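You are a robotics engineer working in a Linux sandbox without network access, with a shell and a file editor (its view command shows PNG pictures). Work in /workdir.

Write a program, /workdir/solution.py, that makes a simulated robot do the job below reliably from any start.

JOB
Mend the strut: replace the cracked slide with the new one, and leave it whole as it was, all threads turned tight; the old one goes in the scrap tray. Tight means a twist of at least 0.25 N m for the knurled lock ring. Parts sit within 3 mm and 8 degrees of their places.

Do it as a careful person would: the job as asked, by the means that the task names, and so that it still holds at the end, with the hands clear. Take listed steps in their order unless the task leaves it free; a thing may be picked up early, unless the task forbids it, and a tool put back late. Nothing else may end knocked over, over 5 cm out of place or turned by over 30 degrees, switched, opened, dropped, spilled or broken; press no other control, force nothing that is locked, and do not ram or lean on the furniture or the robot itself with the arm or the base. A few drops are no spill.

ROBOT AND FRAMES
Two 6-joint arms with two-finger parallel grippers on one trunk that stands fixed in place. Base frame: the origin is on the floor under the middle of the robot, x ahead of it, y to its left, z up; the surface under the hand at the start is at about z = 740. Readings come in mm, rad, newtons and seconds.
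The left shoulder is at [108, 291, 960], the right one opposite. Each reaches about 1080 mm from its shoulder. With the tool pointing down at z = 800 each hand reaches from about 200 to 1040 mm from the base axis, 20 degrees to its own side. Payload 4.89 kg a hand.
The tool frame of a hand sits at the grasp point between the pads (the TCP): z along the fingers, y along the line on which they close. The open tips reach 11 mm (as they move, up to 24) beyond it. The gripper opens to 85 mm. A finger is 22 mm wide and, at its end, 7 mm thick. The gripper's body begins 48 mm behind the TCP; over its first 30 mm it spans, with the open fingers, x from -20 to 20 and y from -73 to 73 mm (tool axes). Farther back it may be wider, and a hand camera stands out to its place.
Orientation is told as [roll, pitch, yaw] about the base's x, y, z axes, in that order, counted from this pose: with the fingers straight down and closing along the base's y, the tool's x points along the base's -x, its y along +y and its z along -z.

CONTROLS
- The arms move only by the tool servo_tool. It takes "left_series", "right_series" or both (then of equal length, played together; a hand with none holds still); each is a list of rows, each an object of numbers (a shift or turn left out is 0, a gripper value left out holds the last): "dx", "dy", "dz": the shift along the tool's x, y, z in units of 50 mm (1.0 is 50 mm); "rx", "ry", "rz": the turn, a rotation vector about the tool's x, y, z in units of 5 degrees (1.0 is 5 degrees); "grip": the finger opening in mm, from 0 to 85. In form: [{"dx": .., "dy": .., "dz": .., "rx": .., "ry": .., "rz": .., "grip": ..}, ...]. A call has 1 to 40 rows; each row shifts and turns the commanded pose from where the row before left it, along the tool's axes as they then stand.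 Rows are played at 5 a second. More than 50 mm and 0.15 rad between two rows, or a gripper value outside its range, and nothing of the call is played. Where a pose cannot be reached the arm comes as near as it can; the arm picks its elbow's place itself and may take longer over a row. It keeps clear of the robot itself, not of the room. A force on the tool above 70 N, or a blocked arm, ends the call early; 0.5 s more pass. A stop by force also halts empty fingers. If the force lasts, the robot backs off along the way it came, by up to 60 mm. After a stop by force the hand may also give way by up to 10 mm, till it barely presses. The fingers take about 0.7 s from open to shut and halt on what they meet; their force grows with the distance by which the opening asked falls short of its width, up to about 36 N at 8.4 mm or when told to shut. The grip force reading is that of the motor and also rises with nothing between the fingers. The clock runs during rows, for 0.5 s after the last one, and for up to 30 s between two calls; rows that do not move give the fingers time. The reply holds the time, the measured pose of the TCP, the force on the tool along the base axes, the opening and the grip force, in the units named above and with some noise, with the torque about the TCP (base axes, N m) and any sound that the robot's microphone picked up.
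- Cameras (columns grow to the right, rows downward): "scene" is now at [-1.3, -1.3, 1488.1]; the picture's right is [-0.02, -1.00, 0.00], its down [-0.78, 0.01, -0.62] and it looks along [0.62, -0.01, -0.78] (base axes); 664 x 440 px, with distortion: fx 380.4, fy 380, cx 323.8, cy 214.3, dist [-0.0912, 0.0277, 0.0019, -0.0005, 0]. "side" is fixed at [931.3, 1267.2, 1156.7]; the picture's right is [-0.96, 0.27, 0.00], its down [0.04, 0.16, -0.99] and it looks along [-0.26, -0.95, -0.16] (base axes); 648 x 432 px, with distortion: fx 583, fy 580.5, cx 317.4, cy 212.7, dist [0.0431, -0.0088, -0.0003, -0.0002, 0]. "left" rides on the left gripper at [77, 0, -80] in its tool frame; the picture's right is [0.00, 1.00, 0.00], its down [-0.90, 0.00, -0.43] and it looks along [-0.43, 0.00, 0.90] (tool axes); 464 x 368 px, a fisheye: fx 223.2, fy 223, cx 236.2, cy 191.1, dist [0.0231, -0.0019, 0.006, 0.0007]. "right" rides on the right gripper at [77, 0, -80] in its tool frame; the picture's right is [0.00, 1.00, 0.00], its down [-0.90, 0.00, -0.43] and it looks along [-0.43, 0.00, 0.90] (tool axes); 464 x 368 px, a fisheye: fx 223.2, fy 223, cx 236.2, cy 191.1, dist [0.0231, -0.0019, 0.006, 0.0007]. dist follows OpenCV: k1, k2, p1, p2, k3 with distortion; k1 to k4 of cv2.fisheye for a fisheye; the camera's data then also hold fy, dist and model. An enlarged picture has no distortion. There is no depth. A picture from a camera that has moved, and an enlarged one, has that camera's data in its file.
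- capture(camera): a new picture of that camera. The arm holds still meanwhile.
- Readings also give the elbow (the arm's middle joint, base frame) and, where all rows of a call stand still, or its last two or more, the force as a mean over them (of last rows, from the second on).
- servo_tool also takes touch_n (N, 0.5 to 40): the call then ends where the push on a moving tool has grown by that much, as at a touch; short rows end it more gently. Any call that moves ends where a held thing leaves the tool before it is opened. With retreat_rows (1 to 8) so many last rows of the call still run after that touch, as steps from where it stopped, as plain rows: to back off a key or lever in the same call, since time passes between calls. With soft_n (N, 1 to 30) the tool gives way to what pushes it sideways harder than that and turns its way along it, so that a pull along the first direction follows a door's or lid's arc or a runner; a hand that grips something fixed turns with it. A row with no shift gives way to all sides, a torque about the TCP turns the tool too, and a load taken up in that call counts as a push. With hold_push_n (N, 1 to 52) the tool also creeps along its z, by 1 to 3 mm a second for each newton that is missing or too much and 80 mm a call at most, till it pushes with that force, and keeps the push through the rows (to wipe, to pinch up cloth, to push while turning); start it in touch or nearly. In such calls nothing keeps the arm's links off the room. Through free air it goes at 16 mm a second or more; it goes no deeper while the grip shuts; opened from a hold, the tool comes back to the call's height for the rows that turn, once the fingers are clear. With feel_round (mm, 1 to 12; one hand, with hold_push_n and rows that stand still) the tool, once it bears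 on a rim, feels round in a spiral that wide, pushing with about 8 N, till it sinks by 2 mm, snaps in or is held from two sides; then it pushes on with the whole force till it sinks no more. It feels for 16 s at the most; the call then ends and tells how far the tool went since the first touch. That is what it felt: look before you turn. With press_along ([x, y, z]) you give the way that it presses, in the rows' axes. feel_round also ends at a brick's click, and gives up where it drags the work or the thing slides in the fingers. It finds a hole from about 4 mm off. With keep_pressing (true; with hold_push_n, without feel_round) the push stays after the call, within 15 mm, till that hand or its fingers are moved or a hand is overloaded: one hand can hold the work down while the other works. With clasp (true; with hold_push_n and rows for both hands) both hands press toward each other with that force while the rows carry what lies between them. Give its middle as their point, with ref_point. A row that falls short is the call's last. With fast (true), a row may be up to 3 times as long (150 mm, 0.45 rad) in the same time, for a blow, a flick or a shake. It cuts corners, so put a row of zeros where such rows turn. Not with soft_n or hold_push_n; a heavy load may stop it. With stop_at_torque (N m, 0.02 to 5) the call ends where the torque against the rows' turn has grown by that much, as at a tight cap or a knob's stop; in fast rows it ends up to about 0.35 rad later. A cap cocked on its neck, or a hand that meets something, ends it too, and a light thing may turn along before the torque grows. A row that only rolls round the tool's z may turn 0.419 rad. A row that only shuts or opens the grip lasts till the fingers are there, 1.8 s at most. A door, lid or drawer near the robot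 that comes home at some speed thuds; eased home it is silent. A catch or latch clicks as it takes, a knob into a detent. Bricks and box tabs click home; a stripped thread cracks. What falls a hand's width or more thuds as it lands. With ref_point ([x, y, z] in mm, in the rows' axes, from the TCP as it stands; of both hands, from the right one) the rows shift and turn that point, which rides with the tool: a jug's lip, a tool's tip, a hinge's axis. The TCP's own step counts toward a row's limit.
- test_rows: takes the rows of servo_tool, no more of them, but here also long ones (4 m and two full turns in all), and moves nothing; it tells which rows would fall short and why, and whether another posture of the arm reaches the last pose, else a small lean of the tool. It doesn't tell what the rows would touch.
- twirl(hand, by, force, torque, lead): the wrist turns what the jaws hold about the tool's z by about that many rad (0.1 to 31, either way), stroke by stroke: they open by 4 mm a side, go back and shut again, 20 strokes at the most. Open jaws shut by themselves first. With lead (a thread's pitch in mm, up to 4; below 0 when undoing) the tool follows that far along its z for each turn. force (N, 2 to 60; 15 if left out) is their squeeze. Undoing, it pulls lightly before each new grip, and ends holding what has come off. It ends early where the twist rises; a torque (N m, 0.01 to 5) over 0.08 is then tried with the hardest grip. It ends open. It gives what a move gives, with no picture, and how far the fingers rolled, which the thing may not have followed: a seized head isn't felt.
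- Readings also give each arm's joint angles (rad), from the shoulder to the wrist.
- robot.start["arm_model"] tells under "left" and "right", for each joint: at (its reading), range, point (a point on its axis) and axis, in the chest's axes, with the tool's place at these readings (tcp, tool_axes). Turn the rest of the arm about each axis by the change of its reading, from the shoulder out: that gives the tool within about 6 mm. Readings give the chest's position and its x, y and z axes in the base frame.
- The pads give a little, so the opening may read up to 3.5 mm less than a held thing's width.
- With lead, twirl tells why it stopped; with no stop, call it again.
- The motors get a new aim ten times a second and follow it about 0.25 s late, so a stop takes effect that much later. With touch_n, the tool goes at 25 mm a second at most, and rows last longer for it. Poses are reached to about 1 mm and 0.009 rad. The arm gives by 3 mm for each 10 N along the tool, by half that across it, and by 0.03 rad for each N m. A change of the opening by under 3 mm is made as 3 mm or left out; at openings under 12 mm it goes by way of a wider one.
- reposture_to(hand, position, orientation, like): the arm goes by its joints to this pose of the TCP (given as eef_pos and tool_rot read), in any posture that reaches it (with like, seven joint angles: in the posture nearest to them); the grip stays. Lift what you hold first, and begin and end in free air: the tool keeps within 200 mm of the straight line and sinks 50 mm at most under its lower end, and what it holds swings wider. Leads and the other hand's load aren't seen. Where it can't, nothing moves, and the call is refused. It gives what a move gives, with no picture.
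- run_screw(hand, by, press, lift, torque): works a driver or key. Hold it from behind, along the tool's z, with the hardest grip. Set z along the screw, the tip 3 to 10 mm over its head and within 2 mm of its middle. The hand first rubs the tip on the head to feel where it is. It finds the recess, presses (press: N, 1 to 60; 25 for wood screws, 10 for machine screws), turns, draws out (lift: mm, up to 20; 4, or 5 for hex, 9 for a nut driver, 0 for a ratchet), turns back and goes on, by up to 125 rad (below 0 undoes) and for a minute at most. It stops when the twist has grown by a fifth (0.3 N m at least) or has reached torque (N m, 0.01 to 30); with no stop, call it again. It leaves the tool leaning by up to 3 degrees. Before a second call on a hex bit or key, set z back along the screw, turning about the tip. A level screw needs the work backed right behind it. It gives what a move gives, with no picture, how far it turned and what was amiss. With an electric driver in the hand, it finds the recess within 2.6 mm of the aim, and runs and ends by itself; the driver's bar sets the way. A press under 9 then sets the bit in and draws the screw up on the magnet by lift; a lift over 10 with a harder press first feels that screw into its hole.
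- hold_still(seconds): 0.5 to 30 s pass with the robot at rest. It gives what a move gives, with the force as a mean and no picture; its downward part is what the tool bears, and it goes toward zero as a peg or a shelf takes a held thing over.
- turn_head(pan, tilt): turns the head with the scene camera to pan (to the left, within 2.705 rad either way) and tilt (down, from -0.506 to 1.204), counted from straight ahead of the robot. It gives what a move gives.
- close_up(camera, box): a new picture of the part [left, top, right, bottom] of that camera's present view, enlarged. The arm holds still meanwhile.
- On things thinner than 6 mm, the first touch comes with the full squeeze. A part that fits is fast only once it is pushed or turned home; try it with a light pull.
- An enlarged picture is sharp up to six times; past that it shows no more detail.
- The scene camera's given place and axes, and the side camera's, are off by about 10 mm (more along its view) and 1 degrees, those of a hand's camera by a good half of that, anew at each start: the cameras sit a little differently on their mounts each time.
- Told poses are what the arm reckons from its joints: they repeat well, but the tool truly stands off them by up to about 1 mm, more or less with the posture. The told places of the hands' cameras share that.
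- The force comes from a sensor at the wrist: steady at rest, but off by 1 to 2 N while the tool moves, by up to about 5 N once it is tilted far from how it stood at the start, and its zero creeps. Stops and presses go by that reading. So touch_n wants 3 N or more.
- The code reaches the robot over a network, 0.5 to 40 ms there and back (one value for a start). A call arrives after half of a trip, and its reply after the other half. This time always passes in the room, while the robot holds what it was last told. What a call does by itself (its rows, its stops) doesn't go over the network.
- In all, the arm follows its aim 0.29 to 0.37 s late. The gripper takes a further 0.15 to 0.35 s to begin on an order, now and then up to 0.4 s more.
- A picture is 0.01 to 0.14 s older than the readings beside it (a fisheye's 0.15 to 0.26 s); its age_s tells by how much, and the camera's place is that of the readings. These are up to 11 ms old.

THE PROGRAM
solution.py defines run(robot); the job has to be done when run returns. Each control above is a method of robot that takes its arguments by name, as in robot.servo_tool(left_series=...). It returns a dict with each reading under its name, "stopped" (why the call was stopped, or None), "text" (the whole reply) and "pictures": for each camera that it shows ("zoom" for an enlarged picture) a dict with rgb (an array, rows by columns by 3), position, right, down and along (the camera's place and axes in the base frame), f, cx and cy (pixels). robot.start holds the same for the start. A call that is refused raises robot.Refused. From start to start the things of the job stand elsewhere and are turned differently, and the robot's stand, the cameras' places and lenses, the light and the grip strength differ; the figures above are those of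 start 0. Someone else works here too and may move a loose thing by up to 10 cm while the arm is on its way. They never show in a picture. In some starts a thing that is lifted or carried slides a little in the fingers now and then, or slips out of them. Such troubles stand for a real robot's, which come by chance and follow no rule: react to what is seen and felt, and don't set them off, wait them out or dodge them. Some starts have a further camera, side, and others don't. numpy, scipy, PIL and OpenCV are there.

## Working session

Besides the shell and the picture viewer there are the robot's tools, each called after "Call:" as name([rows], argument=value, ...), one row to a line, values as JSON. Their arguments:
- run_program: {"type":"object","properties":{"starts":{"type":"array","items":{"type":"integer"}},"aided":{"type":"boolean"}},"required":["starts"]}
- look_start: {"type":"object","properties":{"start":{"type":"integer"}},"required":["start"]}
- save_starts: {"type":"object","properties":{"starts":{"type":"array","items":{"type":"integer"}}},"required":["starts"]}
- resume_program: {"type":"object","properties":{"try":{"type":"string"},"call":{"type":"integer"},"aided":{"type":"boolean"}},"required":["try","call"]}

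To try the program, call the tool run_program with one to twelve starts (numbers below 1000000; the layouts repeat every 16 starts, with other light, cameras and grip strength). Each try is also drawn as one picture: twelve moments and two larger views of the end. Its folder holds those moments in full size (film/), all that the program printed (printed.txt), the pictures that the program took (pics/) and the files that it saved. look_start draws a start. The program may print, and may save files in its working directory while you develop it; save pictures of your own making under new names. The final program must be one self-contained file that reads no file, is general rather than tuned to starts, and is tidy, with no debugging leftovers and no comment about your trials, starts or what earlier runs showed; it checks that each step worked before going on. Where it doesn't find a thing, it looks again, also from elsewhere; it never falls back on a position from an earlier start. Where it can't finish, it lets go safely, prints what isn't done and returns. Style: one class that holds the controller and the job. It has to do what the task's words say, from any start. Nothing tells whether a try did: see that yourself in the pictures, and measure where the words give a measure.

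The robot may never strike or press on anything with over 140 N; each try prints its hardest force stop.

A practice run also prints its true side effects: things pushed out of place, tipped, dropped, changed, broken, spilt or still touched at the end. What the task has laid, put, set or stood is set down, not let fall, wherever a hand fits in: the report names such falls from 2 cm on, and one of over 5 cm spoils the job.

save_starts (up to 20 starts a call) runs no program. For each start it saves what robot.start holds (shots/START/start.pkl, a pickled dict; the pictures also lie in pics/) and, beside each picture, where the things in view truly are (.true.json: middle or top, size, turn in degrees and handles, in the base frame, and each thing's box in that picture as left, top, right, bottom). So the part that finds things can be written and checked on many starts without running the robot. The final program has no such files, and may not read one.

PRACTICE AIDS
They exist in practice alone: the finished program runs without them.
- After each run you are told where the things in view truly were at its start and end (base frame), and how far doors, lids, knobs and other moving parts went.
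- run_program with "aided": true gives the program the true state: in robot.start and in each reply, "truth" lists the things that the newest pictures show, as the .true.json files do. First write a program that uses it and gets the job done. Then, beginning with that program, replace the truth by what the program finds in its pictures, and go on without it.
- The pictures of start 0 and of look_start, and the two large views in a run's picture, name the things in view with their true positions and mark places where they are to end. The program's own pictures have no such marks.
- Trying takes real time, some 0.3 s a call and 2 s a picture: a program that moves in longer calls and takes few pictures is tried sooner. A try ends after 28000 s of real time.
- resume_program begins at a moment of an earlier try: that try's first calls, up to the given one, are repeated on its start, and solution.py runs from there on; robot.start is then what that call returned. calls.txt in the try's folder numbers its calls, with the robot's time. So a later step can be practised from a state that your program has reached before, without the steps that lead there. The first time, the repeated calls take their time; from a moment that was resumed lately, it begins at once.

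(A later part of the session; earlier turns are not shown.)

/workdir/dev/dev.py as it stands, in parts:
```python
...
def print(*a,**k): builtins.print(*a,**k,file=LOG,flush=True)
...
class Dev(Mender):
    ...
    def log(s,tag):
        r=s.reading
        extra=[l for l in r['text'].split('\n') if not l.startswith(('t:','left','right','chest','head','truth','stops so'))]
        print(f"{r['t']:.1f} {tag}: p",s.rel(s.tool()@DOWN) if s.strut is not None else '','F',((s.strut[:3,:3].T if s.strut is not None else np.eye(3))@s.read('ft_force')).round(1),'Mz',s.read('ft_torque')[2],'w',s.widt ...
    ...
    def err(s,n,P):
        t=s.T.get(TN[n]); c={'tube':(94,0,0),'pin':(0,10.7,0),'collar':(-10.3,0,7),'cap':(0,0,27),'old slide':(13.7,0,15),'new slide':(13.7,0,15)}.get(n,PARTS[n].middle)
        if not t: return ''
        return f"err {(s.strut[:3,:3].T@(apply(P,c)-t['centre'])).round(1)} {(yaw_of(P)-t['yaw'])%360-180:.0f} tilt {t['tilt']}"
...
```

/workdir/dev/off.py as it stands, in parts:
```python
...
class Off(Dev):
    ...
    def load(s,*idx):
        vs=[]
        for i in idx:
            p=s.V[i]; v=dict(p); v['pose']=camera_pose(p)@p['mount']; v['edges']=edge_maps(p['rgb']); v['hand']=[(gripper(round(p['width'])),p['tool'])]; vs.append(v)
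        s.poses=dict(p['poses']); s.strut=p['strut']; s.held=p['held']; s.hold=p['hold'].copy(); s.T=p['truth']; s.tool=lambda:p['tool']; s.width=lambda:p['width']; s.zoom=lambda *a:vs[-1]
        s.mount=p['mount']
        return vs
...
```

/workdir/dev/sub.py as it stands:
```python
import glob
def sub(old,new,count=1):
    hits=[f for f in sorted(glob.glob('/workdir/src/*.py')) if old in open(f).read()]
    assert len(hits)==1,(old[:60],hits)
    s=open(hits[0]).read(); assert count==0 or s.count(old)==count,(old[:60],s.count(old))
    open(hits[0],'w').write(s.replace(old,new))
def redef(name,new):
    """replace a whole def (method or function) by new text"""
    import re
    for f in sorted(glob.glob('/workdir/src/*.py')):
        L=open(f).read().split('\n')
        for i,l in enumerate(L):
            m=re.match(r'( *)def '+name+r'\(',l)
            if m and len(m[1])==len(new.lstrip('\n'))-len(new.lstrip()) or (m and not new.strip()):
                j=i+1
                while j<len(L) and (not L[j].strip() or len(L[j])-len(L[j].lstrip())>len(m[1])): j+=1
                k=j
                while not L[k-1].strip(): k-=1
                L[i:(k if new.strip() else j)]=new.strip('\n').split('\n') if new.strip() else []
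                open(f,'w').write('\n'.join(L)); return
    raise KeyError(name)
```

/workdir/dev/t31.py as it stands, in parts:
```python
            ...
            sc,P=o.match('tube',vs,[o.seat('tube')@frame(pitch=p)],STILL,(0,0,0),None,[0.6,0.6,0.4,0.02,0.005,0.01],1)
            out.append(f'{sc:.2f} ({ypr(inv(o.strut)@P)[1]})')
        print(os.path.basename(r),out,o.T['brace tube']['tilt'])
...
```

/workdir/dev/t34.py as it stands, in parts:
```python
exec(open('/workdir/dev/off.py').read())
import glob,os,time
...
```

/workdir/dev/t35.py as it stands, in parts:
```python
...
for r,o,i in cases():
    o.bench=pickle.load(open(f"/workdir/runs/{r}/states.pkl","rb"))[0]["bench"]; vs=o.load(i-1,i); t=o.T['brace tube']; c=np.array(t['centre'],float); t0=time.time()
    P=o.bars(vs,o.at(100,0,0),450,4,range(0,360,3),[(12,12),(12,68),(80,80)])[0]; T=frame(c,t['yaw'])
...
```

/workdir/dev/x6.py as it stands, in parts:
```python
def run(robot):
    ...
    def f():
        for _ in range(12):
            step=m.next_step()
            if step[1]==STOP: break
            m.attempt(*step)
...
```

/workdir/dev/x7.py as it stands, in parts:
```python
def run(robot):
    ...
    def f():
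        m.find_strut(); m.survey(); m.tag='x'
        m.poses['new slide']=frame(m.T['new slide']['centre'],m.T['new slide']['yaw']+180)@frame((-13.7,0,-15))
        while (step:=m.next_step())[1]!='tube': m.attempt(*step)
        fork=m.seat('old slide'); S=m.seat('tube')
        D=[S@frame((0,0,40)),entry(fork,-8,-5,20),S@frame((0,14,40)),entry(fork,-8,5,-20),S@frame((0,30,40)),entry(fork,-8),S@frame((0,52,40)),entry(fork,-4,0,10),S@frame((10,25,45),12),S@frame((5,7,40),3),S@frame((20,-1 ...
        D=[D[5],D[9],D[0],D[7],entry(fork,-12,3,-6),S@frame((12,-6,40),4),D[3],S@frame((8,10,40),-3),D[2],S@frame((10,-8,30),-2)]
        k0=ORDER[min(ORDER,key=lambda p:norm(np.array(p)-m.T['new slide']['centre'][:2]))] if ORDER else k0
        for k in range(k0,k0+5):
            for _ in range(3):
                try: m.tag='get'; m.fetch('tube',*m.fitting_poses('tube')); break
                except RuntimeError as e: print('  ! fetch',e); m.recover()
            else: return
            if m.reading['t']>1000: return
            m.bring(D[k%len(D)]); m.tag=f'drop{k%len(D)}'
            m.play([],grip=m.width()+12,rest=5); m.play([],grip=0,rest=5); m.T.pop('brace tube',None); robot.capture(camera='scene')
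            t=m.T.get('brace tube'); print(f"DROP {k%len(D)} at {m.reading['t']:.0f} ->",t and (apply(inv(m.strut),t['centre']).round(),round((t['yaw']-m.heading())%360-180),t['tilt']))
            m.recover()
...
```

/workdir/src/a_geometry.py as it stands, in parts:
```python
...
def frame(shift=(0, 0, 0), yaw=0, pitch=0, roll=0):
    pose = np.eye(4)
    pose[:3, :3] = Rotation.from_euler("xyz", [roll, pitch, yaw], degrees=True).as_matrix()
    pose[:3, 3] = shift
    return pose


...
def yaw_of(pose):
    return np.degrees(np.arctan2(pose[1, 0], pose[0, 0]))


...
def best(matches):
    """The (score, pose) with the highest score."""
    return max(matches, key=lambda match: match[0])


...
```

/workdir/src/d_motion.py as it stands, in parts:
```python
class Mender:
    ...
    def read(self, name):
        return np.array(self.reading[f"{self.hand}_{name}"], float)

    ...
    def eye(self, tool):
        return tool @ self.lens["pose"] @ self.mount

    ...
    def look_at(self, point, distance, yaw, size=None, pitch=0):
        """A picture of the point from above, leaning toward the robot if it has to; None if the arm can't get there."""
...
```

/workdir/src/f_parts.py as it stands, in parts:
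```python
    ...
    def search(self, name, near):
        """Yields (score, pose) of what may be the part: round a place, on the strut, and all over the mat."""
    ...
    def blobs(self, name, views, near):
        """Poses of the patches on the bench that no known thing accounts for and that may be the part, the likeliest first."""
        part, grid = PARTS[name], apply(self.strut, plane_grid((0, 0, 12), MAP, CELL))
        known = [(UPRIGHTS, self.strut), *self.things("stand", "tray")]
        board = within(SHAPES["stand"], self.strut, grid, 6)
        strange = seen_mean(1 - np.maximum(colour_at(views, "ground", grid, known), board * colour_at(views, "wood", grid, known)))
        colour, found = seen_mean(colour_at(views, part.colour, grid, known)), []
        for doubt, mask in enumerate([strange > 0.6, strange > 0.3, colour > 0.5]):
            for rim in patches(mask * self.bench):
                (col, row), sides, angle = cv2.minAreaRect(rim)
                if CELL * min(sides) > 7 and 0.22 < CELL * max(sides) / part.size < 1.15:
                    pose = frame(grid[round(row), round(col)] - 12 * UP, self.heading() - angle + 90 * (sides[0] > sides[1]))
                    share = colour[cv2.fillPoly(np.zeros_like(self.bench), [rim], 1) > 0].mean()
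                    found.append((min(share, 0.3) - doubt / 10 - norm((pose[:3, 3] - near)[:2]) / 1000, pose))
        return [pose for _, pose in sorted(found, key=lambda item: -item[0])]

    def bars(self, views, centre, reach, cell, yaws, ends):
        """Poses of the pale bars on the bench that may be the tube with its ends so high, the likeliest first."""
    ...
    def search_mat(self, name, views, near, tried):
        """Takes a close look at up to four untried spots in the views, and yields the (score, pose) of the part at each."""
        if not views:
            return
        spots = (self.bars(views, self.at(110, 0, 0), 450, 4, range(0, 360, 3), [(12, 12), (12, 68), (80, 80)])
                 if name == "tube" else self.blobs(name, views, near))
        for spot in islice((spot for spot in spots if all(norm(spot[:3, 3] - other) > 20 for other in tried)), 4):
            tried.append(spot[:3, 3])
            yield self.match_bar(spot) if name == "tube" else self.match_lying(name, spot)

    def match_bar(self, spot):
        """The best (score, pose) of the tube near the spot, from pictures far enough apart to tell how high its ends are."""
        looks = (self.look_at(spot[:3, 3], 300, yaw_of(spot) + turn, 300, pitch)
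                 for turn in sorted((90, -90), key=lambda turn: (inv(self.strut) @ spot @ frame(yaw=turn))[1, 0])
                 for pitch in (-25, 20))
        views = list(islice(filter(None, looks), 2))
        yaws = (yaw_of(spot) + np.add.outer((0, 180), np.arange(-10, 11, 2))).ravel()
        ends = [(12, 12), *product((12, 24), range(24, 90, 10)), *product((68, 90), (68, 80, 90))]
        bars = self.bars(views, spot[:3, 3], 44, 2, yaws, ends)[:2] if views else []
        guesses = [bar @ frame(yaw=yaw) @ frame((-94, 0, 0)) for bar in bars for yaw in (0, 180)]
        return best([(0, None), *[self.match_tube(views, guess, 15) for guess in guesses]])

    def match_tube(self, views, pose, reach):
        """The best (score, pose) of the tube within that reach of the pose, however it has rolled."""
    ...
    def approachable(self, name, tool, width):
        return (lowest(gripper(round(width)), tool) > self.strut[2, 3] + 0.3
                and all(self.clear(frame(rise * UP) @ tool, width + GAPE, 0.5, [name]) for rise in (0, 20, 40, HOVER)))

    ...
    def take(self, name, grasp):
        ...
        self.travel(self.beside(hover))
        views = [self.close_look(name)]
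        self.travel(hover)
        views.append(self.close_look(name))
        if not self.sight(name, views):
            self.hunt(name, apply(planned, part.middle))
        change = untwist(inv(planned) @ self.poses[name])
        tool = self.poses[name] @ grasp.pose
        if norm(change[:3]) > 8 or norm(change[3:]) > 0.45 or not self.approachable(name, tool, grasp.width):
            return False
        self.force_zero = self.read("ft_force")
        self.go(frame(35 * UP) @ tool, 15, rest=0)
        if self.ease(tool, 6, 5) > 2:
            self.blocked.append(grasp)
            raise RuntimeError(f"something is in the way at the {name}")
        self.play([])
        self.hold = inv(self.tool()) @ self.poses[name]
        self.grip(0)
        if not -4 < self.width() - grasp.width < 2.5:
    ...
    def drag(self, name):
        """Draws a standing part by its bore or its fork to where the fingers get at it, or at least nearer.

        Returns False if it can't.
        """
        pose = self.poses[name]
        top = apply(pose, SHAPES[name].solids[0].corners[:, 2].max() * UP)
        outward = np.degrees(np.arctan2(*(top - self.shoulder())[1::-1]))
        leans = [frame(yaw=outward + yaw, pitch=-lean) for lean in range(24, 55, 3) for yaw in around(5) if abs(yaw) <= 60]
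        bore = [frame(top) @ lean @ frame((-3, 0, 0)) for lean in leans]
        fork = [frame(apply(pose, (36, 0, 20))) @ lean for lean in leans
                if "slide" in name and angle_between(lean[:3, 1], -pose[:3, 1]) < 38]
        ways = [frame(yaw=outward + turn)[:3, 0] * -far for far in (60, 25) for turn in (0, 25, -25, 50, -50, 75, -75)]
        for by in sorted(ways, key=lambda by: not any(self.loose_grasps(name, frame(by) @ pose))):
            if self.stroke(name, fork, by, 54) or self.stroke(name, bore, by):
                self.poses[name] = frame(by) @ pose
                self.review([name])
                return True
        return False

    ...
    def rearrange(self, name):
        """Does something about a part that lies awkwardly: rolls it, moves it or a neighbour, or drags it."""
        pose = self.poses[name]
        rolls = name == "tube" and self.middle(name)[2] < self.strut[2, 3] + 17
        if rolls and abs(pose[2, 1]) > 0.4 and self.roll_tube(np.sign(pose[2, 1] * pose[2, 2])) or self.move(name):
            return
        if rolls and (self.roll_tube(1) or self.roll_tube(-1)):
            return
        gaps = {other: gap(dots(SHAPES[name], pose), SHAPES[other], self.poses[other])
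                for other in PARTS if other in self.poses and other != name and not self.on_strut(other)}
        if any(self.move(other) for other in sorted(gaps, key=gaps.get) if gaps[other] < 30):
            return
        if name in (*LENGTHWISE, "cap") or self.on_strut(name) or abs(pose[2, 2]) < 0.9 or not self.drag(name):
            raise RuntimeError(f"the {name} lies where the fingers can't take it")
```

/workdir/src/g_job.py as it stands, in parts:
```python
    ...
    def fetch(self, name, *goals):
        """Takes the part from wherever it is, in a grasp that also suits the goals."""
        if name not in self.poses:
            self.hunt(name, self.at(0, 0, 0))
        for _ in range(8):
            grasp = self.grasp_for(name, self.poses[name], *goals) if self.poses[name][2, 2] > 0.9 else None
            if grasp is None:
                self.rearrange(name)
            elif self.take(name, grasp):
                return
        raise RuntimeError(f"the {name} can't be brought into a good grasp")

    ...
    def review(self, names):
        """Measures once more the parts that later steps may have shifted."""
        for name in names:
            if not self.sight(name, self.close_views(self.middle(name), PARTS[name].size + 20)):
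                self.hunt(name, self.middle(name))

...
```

```bash
cd /workdir && python3 - <<'E'
import re,glob
for r in sorted(glob.glob('runs/052_*')):
    L=open(r+'/log.txt').read().split('DROP ')[1:]
    for blk in L:
        rows=[]
        for l in blk.split('HUNT')[0].split('\n'):
            m=re.search(r'tube (\d\.\d+) .*?err \[(.*?)\] (\S+) .*LOOSE (\S+) err \[(.*?)\] (\S+)',l)
            if m: rows.append((float(m[1]),round(max(abs(float(x)) for x in m[2].split())),m[3],float(m[4]),round(max(abs(float(x)) for x in m[5].split())),m[6]))
        a=max(rows); b=max(rows,key=lambda x:x[3]); wrong=max([x[0] for x in rows if abs(float(x[2]))>90],default=0)
        print(r[-2:],blk[0],len(rows),a[:3],b[3:],wrong,end=' | ')
    print()
E
sed -n '/DROP 2/,$p' runs/052_start61/log.txt | sed 's/  */ /g; s/\[ /[/g; s/LOOSE.*//' | awk '/ bar /{split($0,a," tube "); if (a[2]+0<0.3) next} {print}' | cut -c1-150 | head -60
```

```text
57 4 12 (0.56, 1, '-0') (0.56, 1, '-0') 0.35 | 57 5 4 (0.61, 1, '0') (0.61, 1, '0') 0.35 | 57 6 4 (0.58, 1, '0') (0.58, 1, '0') 0.35 | 57 7 8 (0.59, 1, '-0') (0.41, 2, '0') 0.41 | 57 8 32 (0.41, 6, '-0') (0.48, 1, '-1') 0.35 | 
58 8 4 (0.59, 4, '3') (0.37, 4, '-179') 0.33 | 58 9 4 (0.61, 1, '0') (0.62, 1, '0') 0.41 | 58 0 4 (0.6, 1, '0') (0.61, 1, '0') 0.4 | 58 1 4 (0.6, 4, '5') (0.47, 4, '3') 0.34 | 
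59 6 4 (0.52, 8, '4') (0.52, 8, '3') 0.36 | 59 7 4 (0.62, 1, '-0') (0.61, 1, '-0') 0.39 | 59 8 12 (0.61, 1, '0') (0.43, 5, '-2') 0.35 | 59 9 4 (0.67, 1, '-0') (0.68, 1, '-0') 0.4 | 59 0 4 (0.54, 6, '5') (0.54, 1, '0') 0.34 | 
61 0 4 (0.58, 0, '-0') (0.57, 4, '3') 0.34 | 61 1 4 (0.57, 1, '-0') (0.58, 1, '-0') 0.36 | 61 2 32 (0.41, 24, '178') (0.41, 6, '-178') 0.41 | 61 3 32 (0.43, 3, '2') (0.42, 3, '2') 0.35 | 
62 0 20 (0.58, 2, '-0') (0.37, 21, '2') 0.36 | 62 1 4 (0.56, 2, '1') (0.56, 1, '1') 0.41 | 62 2 8 (0.56, 3, '3') (0.51, 3, '3') 0.37 | 62 3 8 (0.52, 1, '-0') (0.33, 2, '-1') 0.38 | 62 4 4 (0.61, 2, '0') (0.6, 2, '0') 0.36 | 
65 1 8 (0.58, 1, '-0') (0.58, 1, '-0') 0.47 | 65 2 24 (0.55, 3, '2') (0.4, 6, '-177') 0.4 | 65 3 4 (0.51, 1, '-0') (0.41, 2, '1') 0.4 | 
DROP 2 at 500 -> (array([123., -2., 61.]), 1, 7)
500.2 RECOVER held tube: p [95. -3. 122.9] [3.4 14.6 13.5] F [0.1 -0.9 0.4] Mz -0.04 w 0.0 
 bar [230.9 0.5 81.6] [-172. 17.4 0. ] tube 0.30 [218.3 -3.1 75.4] [-175.3 15.6 44.9] err [4.9 -8.6 -10.3] -176 tilt 7 
 bar [237.9 0.6 67.4] [-176. -0.1 0. ] tube 0.31 [228.5 -13.8 59. ] [-178.3 -3.3 29.5] err [11.6 -14.5 3.8] -179 tilt 7 
 bar [58.4 -10.2 67.6] [5. 0.1 -0. ] tube 0.30 [40.7 -2.5 60.6] [1.4 0.5 8.6] err [11.5 1.9 -0.7] 0 tilt 7 
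 bar [245.7 6.2 67.4] [-175. -0.1 0. ] tube 0.36 [228.9 5.1 59. ] [-179.8 -3.2 0.8] err [11.9 6.8 3.6] 179 tilt 7 
 bar [245.6 -6.2 67.7] [175. -3.5 0. ] tube 0.33 [227.6 -11.9 59.1] [-179.7 -6.2 34.9] err [11. -10.4 8.7] 179 tilt 7 
 bar [50.3 -10.5 67.6] [4. 0.1 -0. ] tube 0.31 [31.5 -1.9 61.9] [0.9 -1.3 -2.4] err [2.3 1.7 3.4] -0 tilt 7 
 bar [237.9 2.6 67.4] [-176. -0.1 0. ] tube 0.32 [222.1 3.8 64.5] [-178.8 1.4 36.3] err [5. 4. 1.7] -180 tilt 7 
 bar [56.3 -12.5 67.6] [4. 0.1 -0. ] tube 0.31 [36.8 -1.5 68.5] [0.6 0.7 -3. ] err [7.7 1.5 6.7] -0 tilt 7 
 bar [249.7 -7.1 13.5] [178. -21.2 0. ] tube 0.41 [234.6 -13.5 13.5] [179.3 -21.7 -58.2] err [24.2 -10.4 -12.3] 178 tilt 7 
 bar [249.7 -5.6 13.5] [179. -21.2 0. ] tube 0.40 [238.6 -1.1 20.1] [-180. -20.9 -19.5] err [27.7 0.9 -7. ] 179 tilt 7 
 bar [238. -1.1 67.4] [-177. -0.1 0. ] tube 0.38 [221.3 9.2 63.3] [-177.1 0.5 43.3] err [4.3 6.4 1.9] -178 tilt 7 
 bar [50.2 -10.9 67.6] [3. 0.1 -0. ] tube 0.32 [35.6 -2. 68.3] [0.8 0.5 -2.2] err [6.4 1.3 7. ] -0 tilt 7 
 bar [237.2 -11.4 67.8] [173. -3.5 0. ] tube 0.32 [222.8 -15.9 70.3] [174.7 -3.8 -0.9] err [6.3 -5.2 16.1] 174 tilt 7 
 bar [215.3 -1.4 79.7] [173. -2.9 0. ] tube 0.35 [213. -5.5 83.9] [175. -3.6 35.9] err [-3.6 4.6 29.3] 174 tilt 7 
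 bar [193.8 -2.5 81.3] [-179. 21. 0.] tube 0.33 [197.2 9.6 73.4] [-175.9 19.6 42.8] err [-14.2 5.2 -18.7] -177 tilt 7 
 bar [195.3 -12.7 71.6] [177. 18. 0.] tube 0.30 [210.6 3.6 67.5] [-178.9 18.5 34. ] err [-1.6 3.8 -22.9] -180 tilt 7 
 loose tube 0.40 [28.6 -2.7 50.9] [1.5 -7.8 -45.4] err [-1.4 1.7 3.2] 1 tilt 7
 loose tube 0.36 [29. -4.4 82.8] [2.1 3.5 -12.5] err [-0.3 1. 16.5] 1 tilt 7
 loose tube 0.29 [30.5 -15.7 80. ] [0.6 -1.9 -87.4] err [1.3 -12.6 22.5] -0 tilt 7
 seated tube 0.30 [29.2 -2.1 67.7] [1.1 -3.9 0.2] err [-0.1 1.8 13.6] 0 tilt 7
 HUNT tube [234.6 -13.5 13.5] [179.3 -21.7 -58.2] err [24.2 -10.4 -12.3] 178 tilt 7
 rearrange tube
 loose tube 0.15 [240.6 0.5 13.5] [-179.2 -21.7 -4.2] err [30.1 1.4 -12.3] 180 tilt 7
 NOT THERE tube
 bar [233.2 -11.4 67.8] [173. -3.5 0. ] tube 0.31 [223.8 -16. 70. ] [175. -3.2 0.1] err [7.2 -5.8 14.7] 174 tilt 7 
 bar [239.6 -6.2 79. ] [175. 3.4 0. ] tube 0.36 [216.9 -3.3 74.9] [176.5 5.4 44.4] err [0.4 4.5 5.6] 175 tilt 7 
 bar [227.8 -2. 81.6] [180. 17.4 0. ] tube 0.33 [216.3 6.7 77.6] [-176.4 14.6 -11.9] err [2.4 3. -6.7] -177 tilt 7 
 bar [48.4 -2. 25.4] [-0. -17.4 -0. ] tube 0.30 [49.5 -0.9 21.8] [1. -16.1 8.9] err [16.7 2.7 -12.8] 0 tilt 7 
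 bar [46.3 -10.5 67.6] [4. 0.1 -0. ] tube 0.46 [31.6 -2.7 50. ] [1.3 -6.2 -0.9] err [1.9 1.4 -0.3] 0 tilt 7 
 bar [233.9 2.6 67.4] [-176. -0.1 0. ] tube 0.31 [230.1 7.6 62.5] [-178.8 -1.4 86.1] err [13. 7.6 4.2] -180 tilt 7 
 bar [249.6 -8.6 13.5] [177. -21.2 0. ] tube 0.44 [238.9 -0.9 19.9] [180. -20.3 -19.6] err [27.6 1.1 -8.1] 179 tilt 7 
 bar [255. -2.4 24.9] [-179. -14.6 0. ] tube 0.36 [239. -3.7 20.9] [178.8 -14.4 -33.8] err [24.8 0.2 -16.3] 178 tilt 7 
 bar [52.3 -12.5 67.6] [4. 0.1 -0. ] tube 0.36 [31.4 -2.3 56.7] [1. -3.8 0.1] err [2.1 1.3 2.3] -0 tilt 7 
 bar [239.9 0.6 67.4] [-176. -0.1 0. ] tube 0.36 [222.4 1.6 64.9] [-178.7 3.6 -8.9] err [5.4 1.4 -1.5] -180 tilt 7 
 bar [231.7 -0.9 81.6] [-178. 17.4 0. ] tube 0.31 [217. 1.5 81.4] [-178.7 15.3 -1.6] err [3.3 1.4 -4. ] -180 tilt 7 
 bar [237.2 -11.4 67.8] [173. -3.5 0. ] tube 0.30 [224.1 -16.2 69.3] [175.1 -3.5 -1.9] err [7.5 -6.1 14.4] 174 tilt 7 
 bar [231.8 -0.4 81.6] [-179. 17.4 0. ] tube 0.33 [216.7 -0.6 81.7] [179.7 17.4 -1.1] err [3.9 1.8 -6.9] 179 tilt 7 
 bar [20.3 -5.5 13.8] [1. -21. -0.] tube 0.32 [30.5 -3.9 30.8] [1.8 -14.7 -2. ] err [-1.8 0.9 -5.9] 1 tilt 7 
 loose tube 0.42 [29. -2.7 49.5] [1.2 -8.4 -0.4] err [-1.2 1.3 2.7] 0 tilt 7
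 loose tube 0.34 [28.8 -0.1 69.3] [0.2 -0.8 -13. ] err [-0.3 2.3 10.1] -1 tilt 7
 loose tube 0.30 [29.4 -3.1 71.5] [1.4 -2.1 -2.4] err [0.2 1.2 14.3] 0 tilt 7
 seated tube 0.29 [28.9 1.3 68.2] [-0.4 -0.5 -0.7] err [-0.2 2.7 8.4] -1 tilt 7
 HUNT tube [31.6 -2.7 50. ] [1.3 -6.2 -0.9] err [1.9 1.4 -0.3] 0 tilt 7
 loose tube 0.45 [30.1 -3. 50.4] [1.1 -7.3 0.7] err [0.2 0.7 1.8] 0 tilt 7
 seated tube 0.15 [28.3 1.1 68. ] [0.1 -4.2 -0.7] err [-1.1 3.2 14.4] -1 tilt 7
 sight tube [30.1 -3. 50.4] [1.1 -7.3 0.7] err [0.2 0.7 1.8] 0 tilt 7
DROP 3 at 954 -> (array([120., 152., 12.]), 22, 15)
953.6 RECOVER held tube: p [123.8 9.5 99.8] [13.4 10.4 13.2] F [0.2 -1.1 0.2] Mz -0.02 w 0.0 
 bar [29.3 119.5 23.3] [19. 3.5 0. ] tube 0.33 [32.2 121.7 19.1] [20.8 3.6 42.8] err [-0.2 3.2 0.8] -1 tilt 15 
 bar [206.8 180.5 11.7] [-161. -3.5 -0. ] tube 0.33 [208.8 187.9 8.1] [-159.2 -1.9 -3.8] err [0.9 2.6 -1.4] 179 tilt 15 
 bar [205.3 185.5 12. ] [-159. -6.4 -0. ] tube 0.33 [208.5 187.8 8.6] [-159.8 -4.4 -4.6] err [0.5 3.5 3.4] 178 tilt 15 
 bar [33.7 113.4 23.3] [23. 3.5 0. ] tube 0.37 [30.4 123.9 23.6] [20.1 3.7 11.7] err [-1.6 4.2 5. ] -2 tilt 15 
 bar [206.4 186.6 11.7] [-157. -3.5 -0. ] tube 0.35 [192.6 182. 5.1] [-158.5 -2.4 -4.6] err [-14.8 -4.3 -3.4] 179 tilt 15 
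 bar [32.1 115.5 33. ] [23. 6.4 0. ] tube 0.38 [30.4 124. 23.7] [20.1 3.7 11.7] err [-1.6 4.2 5. ] -2 tilt 15 
 bar [204.1 188.5 12. ] [-157. -6.4 -0. ] tube 0.33 [206.7 187.7 4.5] [-159.4 -7. -4.3] err [-0.8 2.9 3.4] 179 tilt 15 
 bar [-24. -56. 11.8] [-0. 0.1 -0. ] tube 0.32 [-32. -40.3 9.6] [0.6 0.6 78.4] err [-58.1 -191.2 -3.9] -21 tilt 15 
 bar [32.1 -32. 89.7] [-0. 0.1 -0. ] tube 0.31 [34.4 -40.3 97.9] [0.7 0.3 -8.6] err [8.3 -191.1 85. ] -21 tilt 15 
 bar [254.3 -34.3 42.4] [-174. 9.1 0. ] tube 0.34 [238.6 -35.8 37.7] [-178. 8.2 -74.4] err [25.6 -191. 11.8] 160 tilt 15 
```

```bash
cd /workdir && sed -n '/DROP 8/,/DROP 9/p' runs/052_start58/log.txt | sed 's/  */ /g; s/\[ /[/g; s/LOOSE.*//' | grep -v " bar \| loose " | cut -c1-130
```

```text
DROP 8 at 300 -> (array([121., 4., 59.]), -3, 90)
300.1 RECOVER held tube: p [96.3 11.3 122.2] [3.7 14.6 13.4] F [-0.5 -0.8 0.2] Mz -0.04 w 0.0 
 HUNT tube [29.1 7.5 40.9] [0.1 -13.1 -89.5] err [-0.8 4. 3. ] 3 tilt 90
 rearrange tube
 sight tube [28.8 9.2 42.2] [-3.7 -12.5 -89.6] err [-1. -0.3 3.5] -1 tilt 90
 inhand tube [0.64 0.66] [-0.1 -0.2 -0. -6.9 0. -1.9]
359.1 ease f3 short 6.8: p [124.6 92.3 30.7] [-0.3 15.6 -0.4] F [-1.4 0.7 0.9] Mz 0.03 w 22.1 
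 rearrange tube
375.6 ease f3 short 4.2: p [100.5 96.5 47.6] [90.1 0. 0. ] F [-1.4 -0.1 0.3] Mz 0.01 w 0.0 
 STROKE tube
 sight tube [31.9 81.9 15.4] [0.5 1.2 -47.3] err [0.5 0.1 0.4] -1 tilt 135
 rearrange tube
409.5 ease f3 short 6.6: p [101.6 87. 47.9] [90.7 -0.1 0. ] F [-0.5 0.5 1.4] Mz 0.0 w 0.0 
 STROKE tube
 sight tube [32.3 73.9 15.1] [1.2 1.1 -14.8] err [0.9 0.2 0.3] 0 tilt 165
 rearrange tube
 sight tube [32. 73.6 14.1] [1.2 1. -14.6] err [0.6 -0. -0.6] 0 tilt 165
 rearrange tube
 sight tube [30.2 73.8 15.2] [1. 1.2 -16.1] err [-1.2 -0.2 0.2] -0 tilt 165
 rearrange tube
 sight tube [31.7 73.7 15.1] [1.2 0.8 -14.6] err [0.3 0. 0.7] 0 tilt 165
 rearrange tube
 sight tube [32.3 73.3 15.2] [1.2 0.9 -14.1] err [0.9 -0.4 0.5] 0 tilt 165
 rearrange tube
 sight tube [30.4 74.6 12.2] [0.4 -0.9 -17.2] err [-0.9 -0.4 0.7] -1 tilt 165
 inhand tube [0.57 0.64] [2.1 0.3 11.2 5.7 6.9 -0.5]
495.2 ease f3 short 5.5: p [179.5 92. 43. ] [-0.2 -5.6 0.1] F [-1.1 0.4 0.1] Mz -0.01 w 21.6 
 ! fetch the tube can't be brought into a good grasp
500.5 RECOVER held None: p [179.1 91.7 102.3] [-0.2 -5.6 0.2] F [-0.2 -0. -0.3] Mz -0.02 w 35.3 
 sight tube [34.6 100.2 14.9] [-2. -0.2 -37.9] err [0.3 -0.7 2.2] -1 tilt 143
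 rearrange tube
521.4 ease f3 short 5.5: p [104.5 102. 47.8] [87.8 0.2 -0.1] F [-1. 0.6 1.3] Mz 0.01 w 0.0 
 STROKE tube
 sight tube [34.7 94.7 15.6] [-1. 1.2 -14. ] err [0.3 0.5 0.6] -0 tilt 165
 sight tube [34.8 94.2 14.8] [-1.1 0.6 -14.3] err [0.5 -0.1 0.7] -0 tilt 165
562.7 play None: p [105.8 -14.2 112.6] [1.4 14.3 13.5] F [-1.1 -0.1 0.6] Mz -0.05 w 34.1 heard: thud
DROP 9 at 565 -> (array([126., 3., 51.]), -3, 90)
```

```bash
cd /workdir && cat > /tmp/e5.py <<'E'
exec(open('dev/sub.py').read())
sub('''        return [pose for _, pose in sorted(found, key=lambda item: -item[0])]

    def search_mat''','''        return [pose for score, pose in sorted(found, key=lambda item: -item[0]) if score > 0.45]

    def search_mat''')
redef('match_bar','''
    def match_bar(self, spot):
        """The best (score, pose) of the tube near the spot, from pictures far enough apart to tell how high its ends are."""
        turns = sorted((90, -90), key=lambda turn: (inv(self.strut) @ spot @ frame(yaw=turn))[1, 0])
        looks = (self.look_at(spot[:3, 3], 300, yaw_of(spot) + turn, 300, pitch) for turn in turns for pitch in (-25, 20))
        views, matches = list(islice(filter(None, looks), 2)), [(0, None)]
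        yaws = (yaw_of(spot) + np.add.outer((0, 180), np.arange(-10, 11, 2))).ravel()
        for ends in ([(12, 12)], [*product((12, 24), range(24, 90, 10))], [*product((40, 54, 68, 90), (68, 80, 90))]):
            for bar in self.bars(views, spot[:3, 3], 44, 2, yaws, ends)[:1] if views else ():
                matches += [self.match_tube(views, bar @ frame(yaw=yaw) @ frame((-94, 0, 0)), 21) for yaw in (0, 180)]
        return best(matches)
''')
sub('''        if norm(change[:3]) > 8 or norm(change[3:]) > 0.45 or not self.approachable(name, tool, grasp.width):
            return False
''','''        if norm(change[:3]) > 8 or norm(change[3:]) > 0.45:
            return False
        if not self.approachable(name, tool, grasp.width):
            self.blocked.append(grasp)
            return False
''')
sub('''        for _ in range(8):
            grasp = self.grasp_for''','''        for _ in range(12):
            grasp = self.grasp_for''')
sub('''            raise RuntimeError(f"the {name} lies where''','''            self.review([name])
            raise RuntimeError(f"the {name} lies where''')
E
python3 /tmp/e5.py; cat > dev/t37.py <<'E'
exec(open('/workdir/dev/off.py').read())
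import glob,os,time
LOG=sys.stdout
for r in sys.argv[1:]:
    o=Off(r); o.bench=pickle.load(open(f"/workdir/runs/{r}/states.pkl","rb"))[0]["bench"]; i=1; seen=Counter()
    while i<len(o.V):
        a,b=o.V[i-1],o.V[i]
        if 'model' in a or 'model' in b or 'tube' in b['poses'] or 'tube' in a['poses'] or 'brace tube' not in b['truth']: i+=1; continue
        vs=o.load(i-1,i); i+=2
        A=sum(np.eye(3)-np.outer(v['pose'][:3,2],v['pose'][:3,2]) for v in vs); B=sum((np.eye(3)-np.outer(v['pose'][:3,2],v['pose'][:3,2]))@v['pose'][:3,3] for v in vs)
        spot=frame(np.linalg.solve(A,B),yaw_of(vs[0]['tool'])+90); it=iter(vs); o.look_at=lambda *a:next(it,None)
        t=o.T['brace tube']; true=norm((spot[:3,3]-t['centre'])[:2])<45
        key=(b['tag'],true); seen[key]+=1
        if seen[key]>(2 if true else 5): continue
        sc,P=o.match_bar(spot)
        print(r[-2:],b['tag'],'T' if true else '-',f'{sc:.2f}',o.err('tube',P).replace('err','').split('tilt')[0].replace('  ',' ') if P is not None and true else '',end=' | ')
E
python3 dev/t37.py 052_start61 052_start57 052_start65 > /tmp/a.txt & python3 dev/t37.py 052_start62 052_start58 052_start59 > /tmp/b.txt; wait; cat /tmp/a.txt /tmp/b.txt | sed 's/  */ /g; s/\[ /[/g; s/drop//g'
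```

```text
61 0 - 0.32 | 61 1 - 0.46 | 61 2 T 0.39 [21.2 9.6 -18.7] 177 | 61 2 - 0.37 | 61 2 T 0.40 [19.9 2.8 -48.7] 180 | 61 2 - 0.40 | 61 2 - 0.45 | 61 2 - 0.35 | 61 2 - 0.79 | 61 get - 0.32 | 61 get - 0.38 | 61 get - 0.42 | 61 get - 0.29 | 61 get T 0.44 [27.6 1.1 -8.1] 179 | 61 get T 0.41 [19.9 3.1 -45.3] 180 | 61 get - 0.40 | 61 3 - 0.50 | 61 3 - 0.00 | 61 3 - 0.00 | 61 3 - 0.00 | 61 3 - 0.47 | 57 4 - 0.48 | 57 4 - 0.48 | 57 4 - 0.41 | 57 5 - 0.41 | 57 6 - 0.42 | 57 7 - 0.44 | 57 7 - 0.40 | 57 8 - 0.54 | 57 8 - 0.39 | 57 8 - 0.45 | 57 8 - 0.39 | 57 8 - 0.56 | 57 8 T 0.00 | 65 1 - 0.60 | 65 1 - 0.46 | 65 2 T 0.52 [24.5 -4. -44.2] 177 | 65 2 - 0.55 | 65 2 - 0.49 | 65 2 T 0.53 [-1.1 4.4 1.8] 4 | 65 3 - 0.50 | 62 0 - 0.60 | 62 0 - 0.59 | 62 0 - 0.30 | 62 0 - 0.56 | 62 0 - 0.35 | 62 1 - 0.56 | 62 2 - 0.53 | 62 2 - 0.56 | 62 3 - 0.32 | 62 3 - 0.53 | 62 4 - 0.61 | 58 8 - 0.62 | 58 9 - 0.61 | 58 0 T 0.61 [0.9 0.5 -0.9] 0 | 58 1 - 0.56 | 59 6 - 0.48 | 59 7 - 0.62 | 59 8 - 0.24 | 59 8 - 0.29 | 59 8 - 0.41 | 59 9 - 0.35 | 59 0 - 0.54 | 
```

```bash
cd /workdir && ls && wc -l src/* && cat mk.sh
```

```text
__pycache__
dev
mk.sh
mont.py
pics
runs
shots
show.sh
solution.py
src
start0
view
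  122 src/a_geometry.py
  248 src/b_vision.py
  272 src/c_models.py
  239 src/d_motion.py
  108 src/e_survey.py
  486 src/f_parts.py
  367 src/g_job.py
   10 src/h_run.py
 1852 total
#!/bin/bash
# ./mk.sh [dev files]: builds solution.py from src/ plus dev files
cat src/*.py "$@" > solution.py
```

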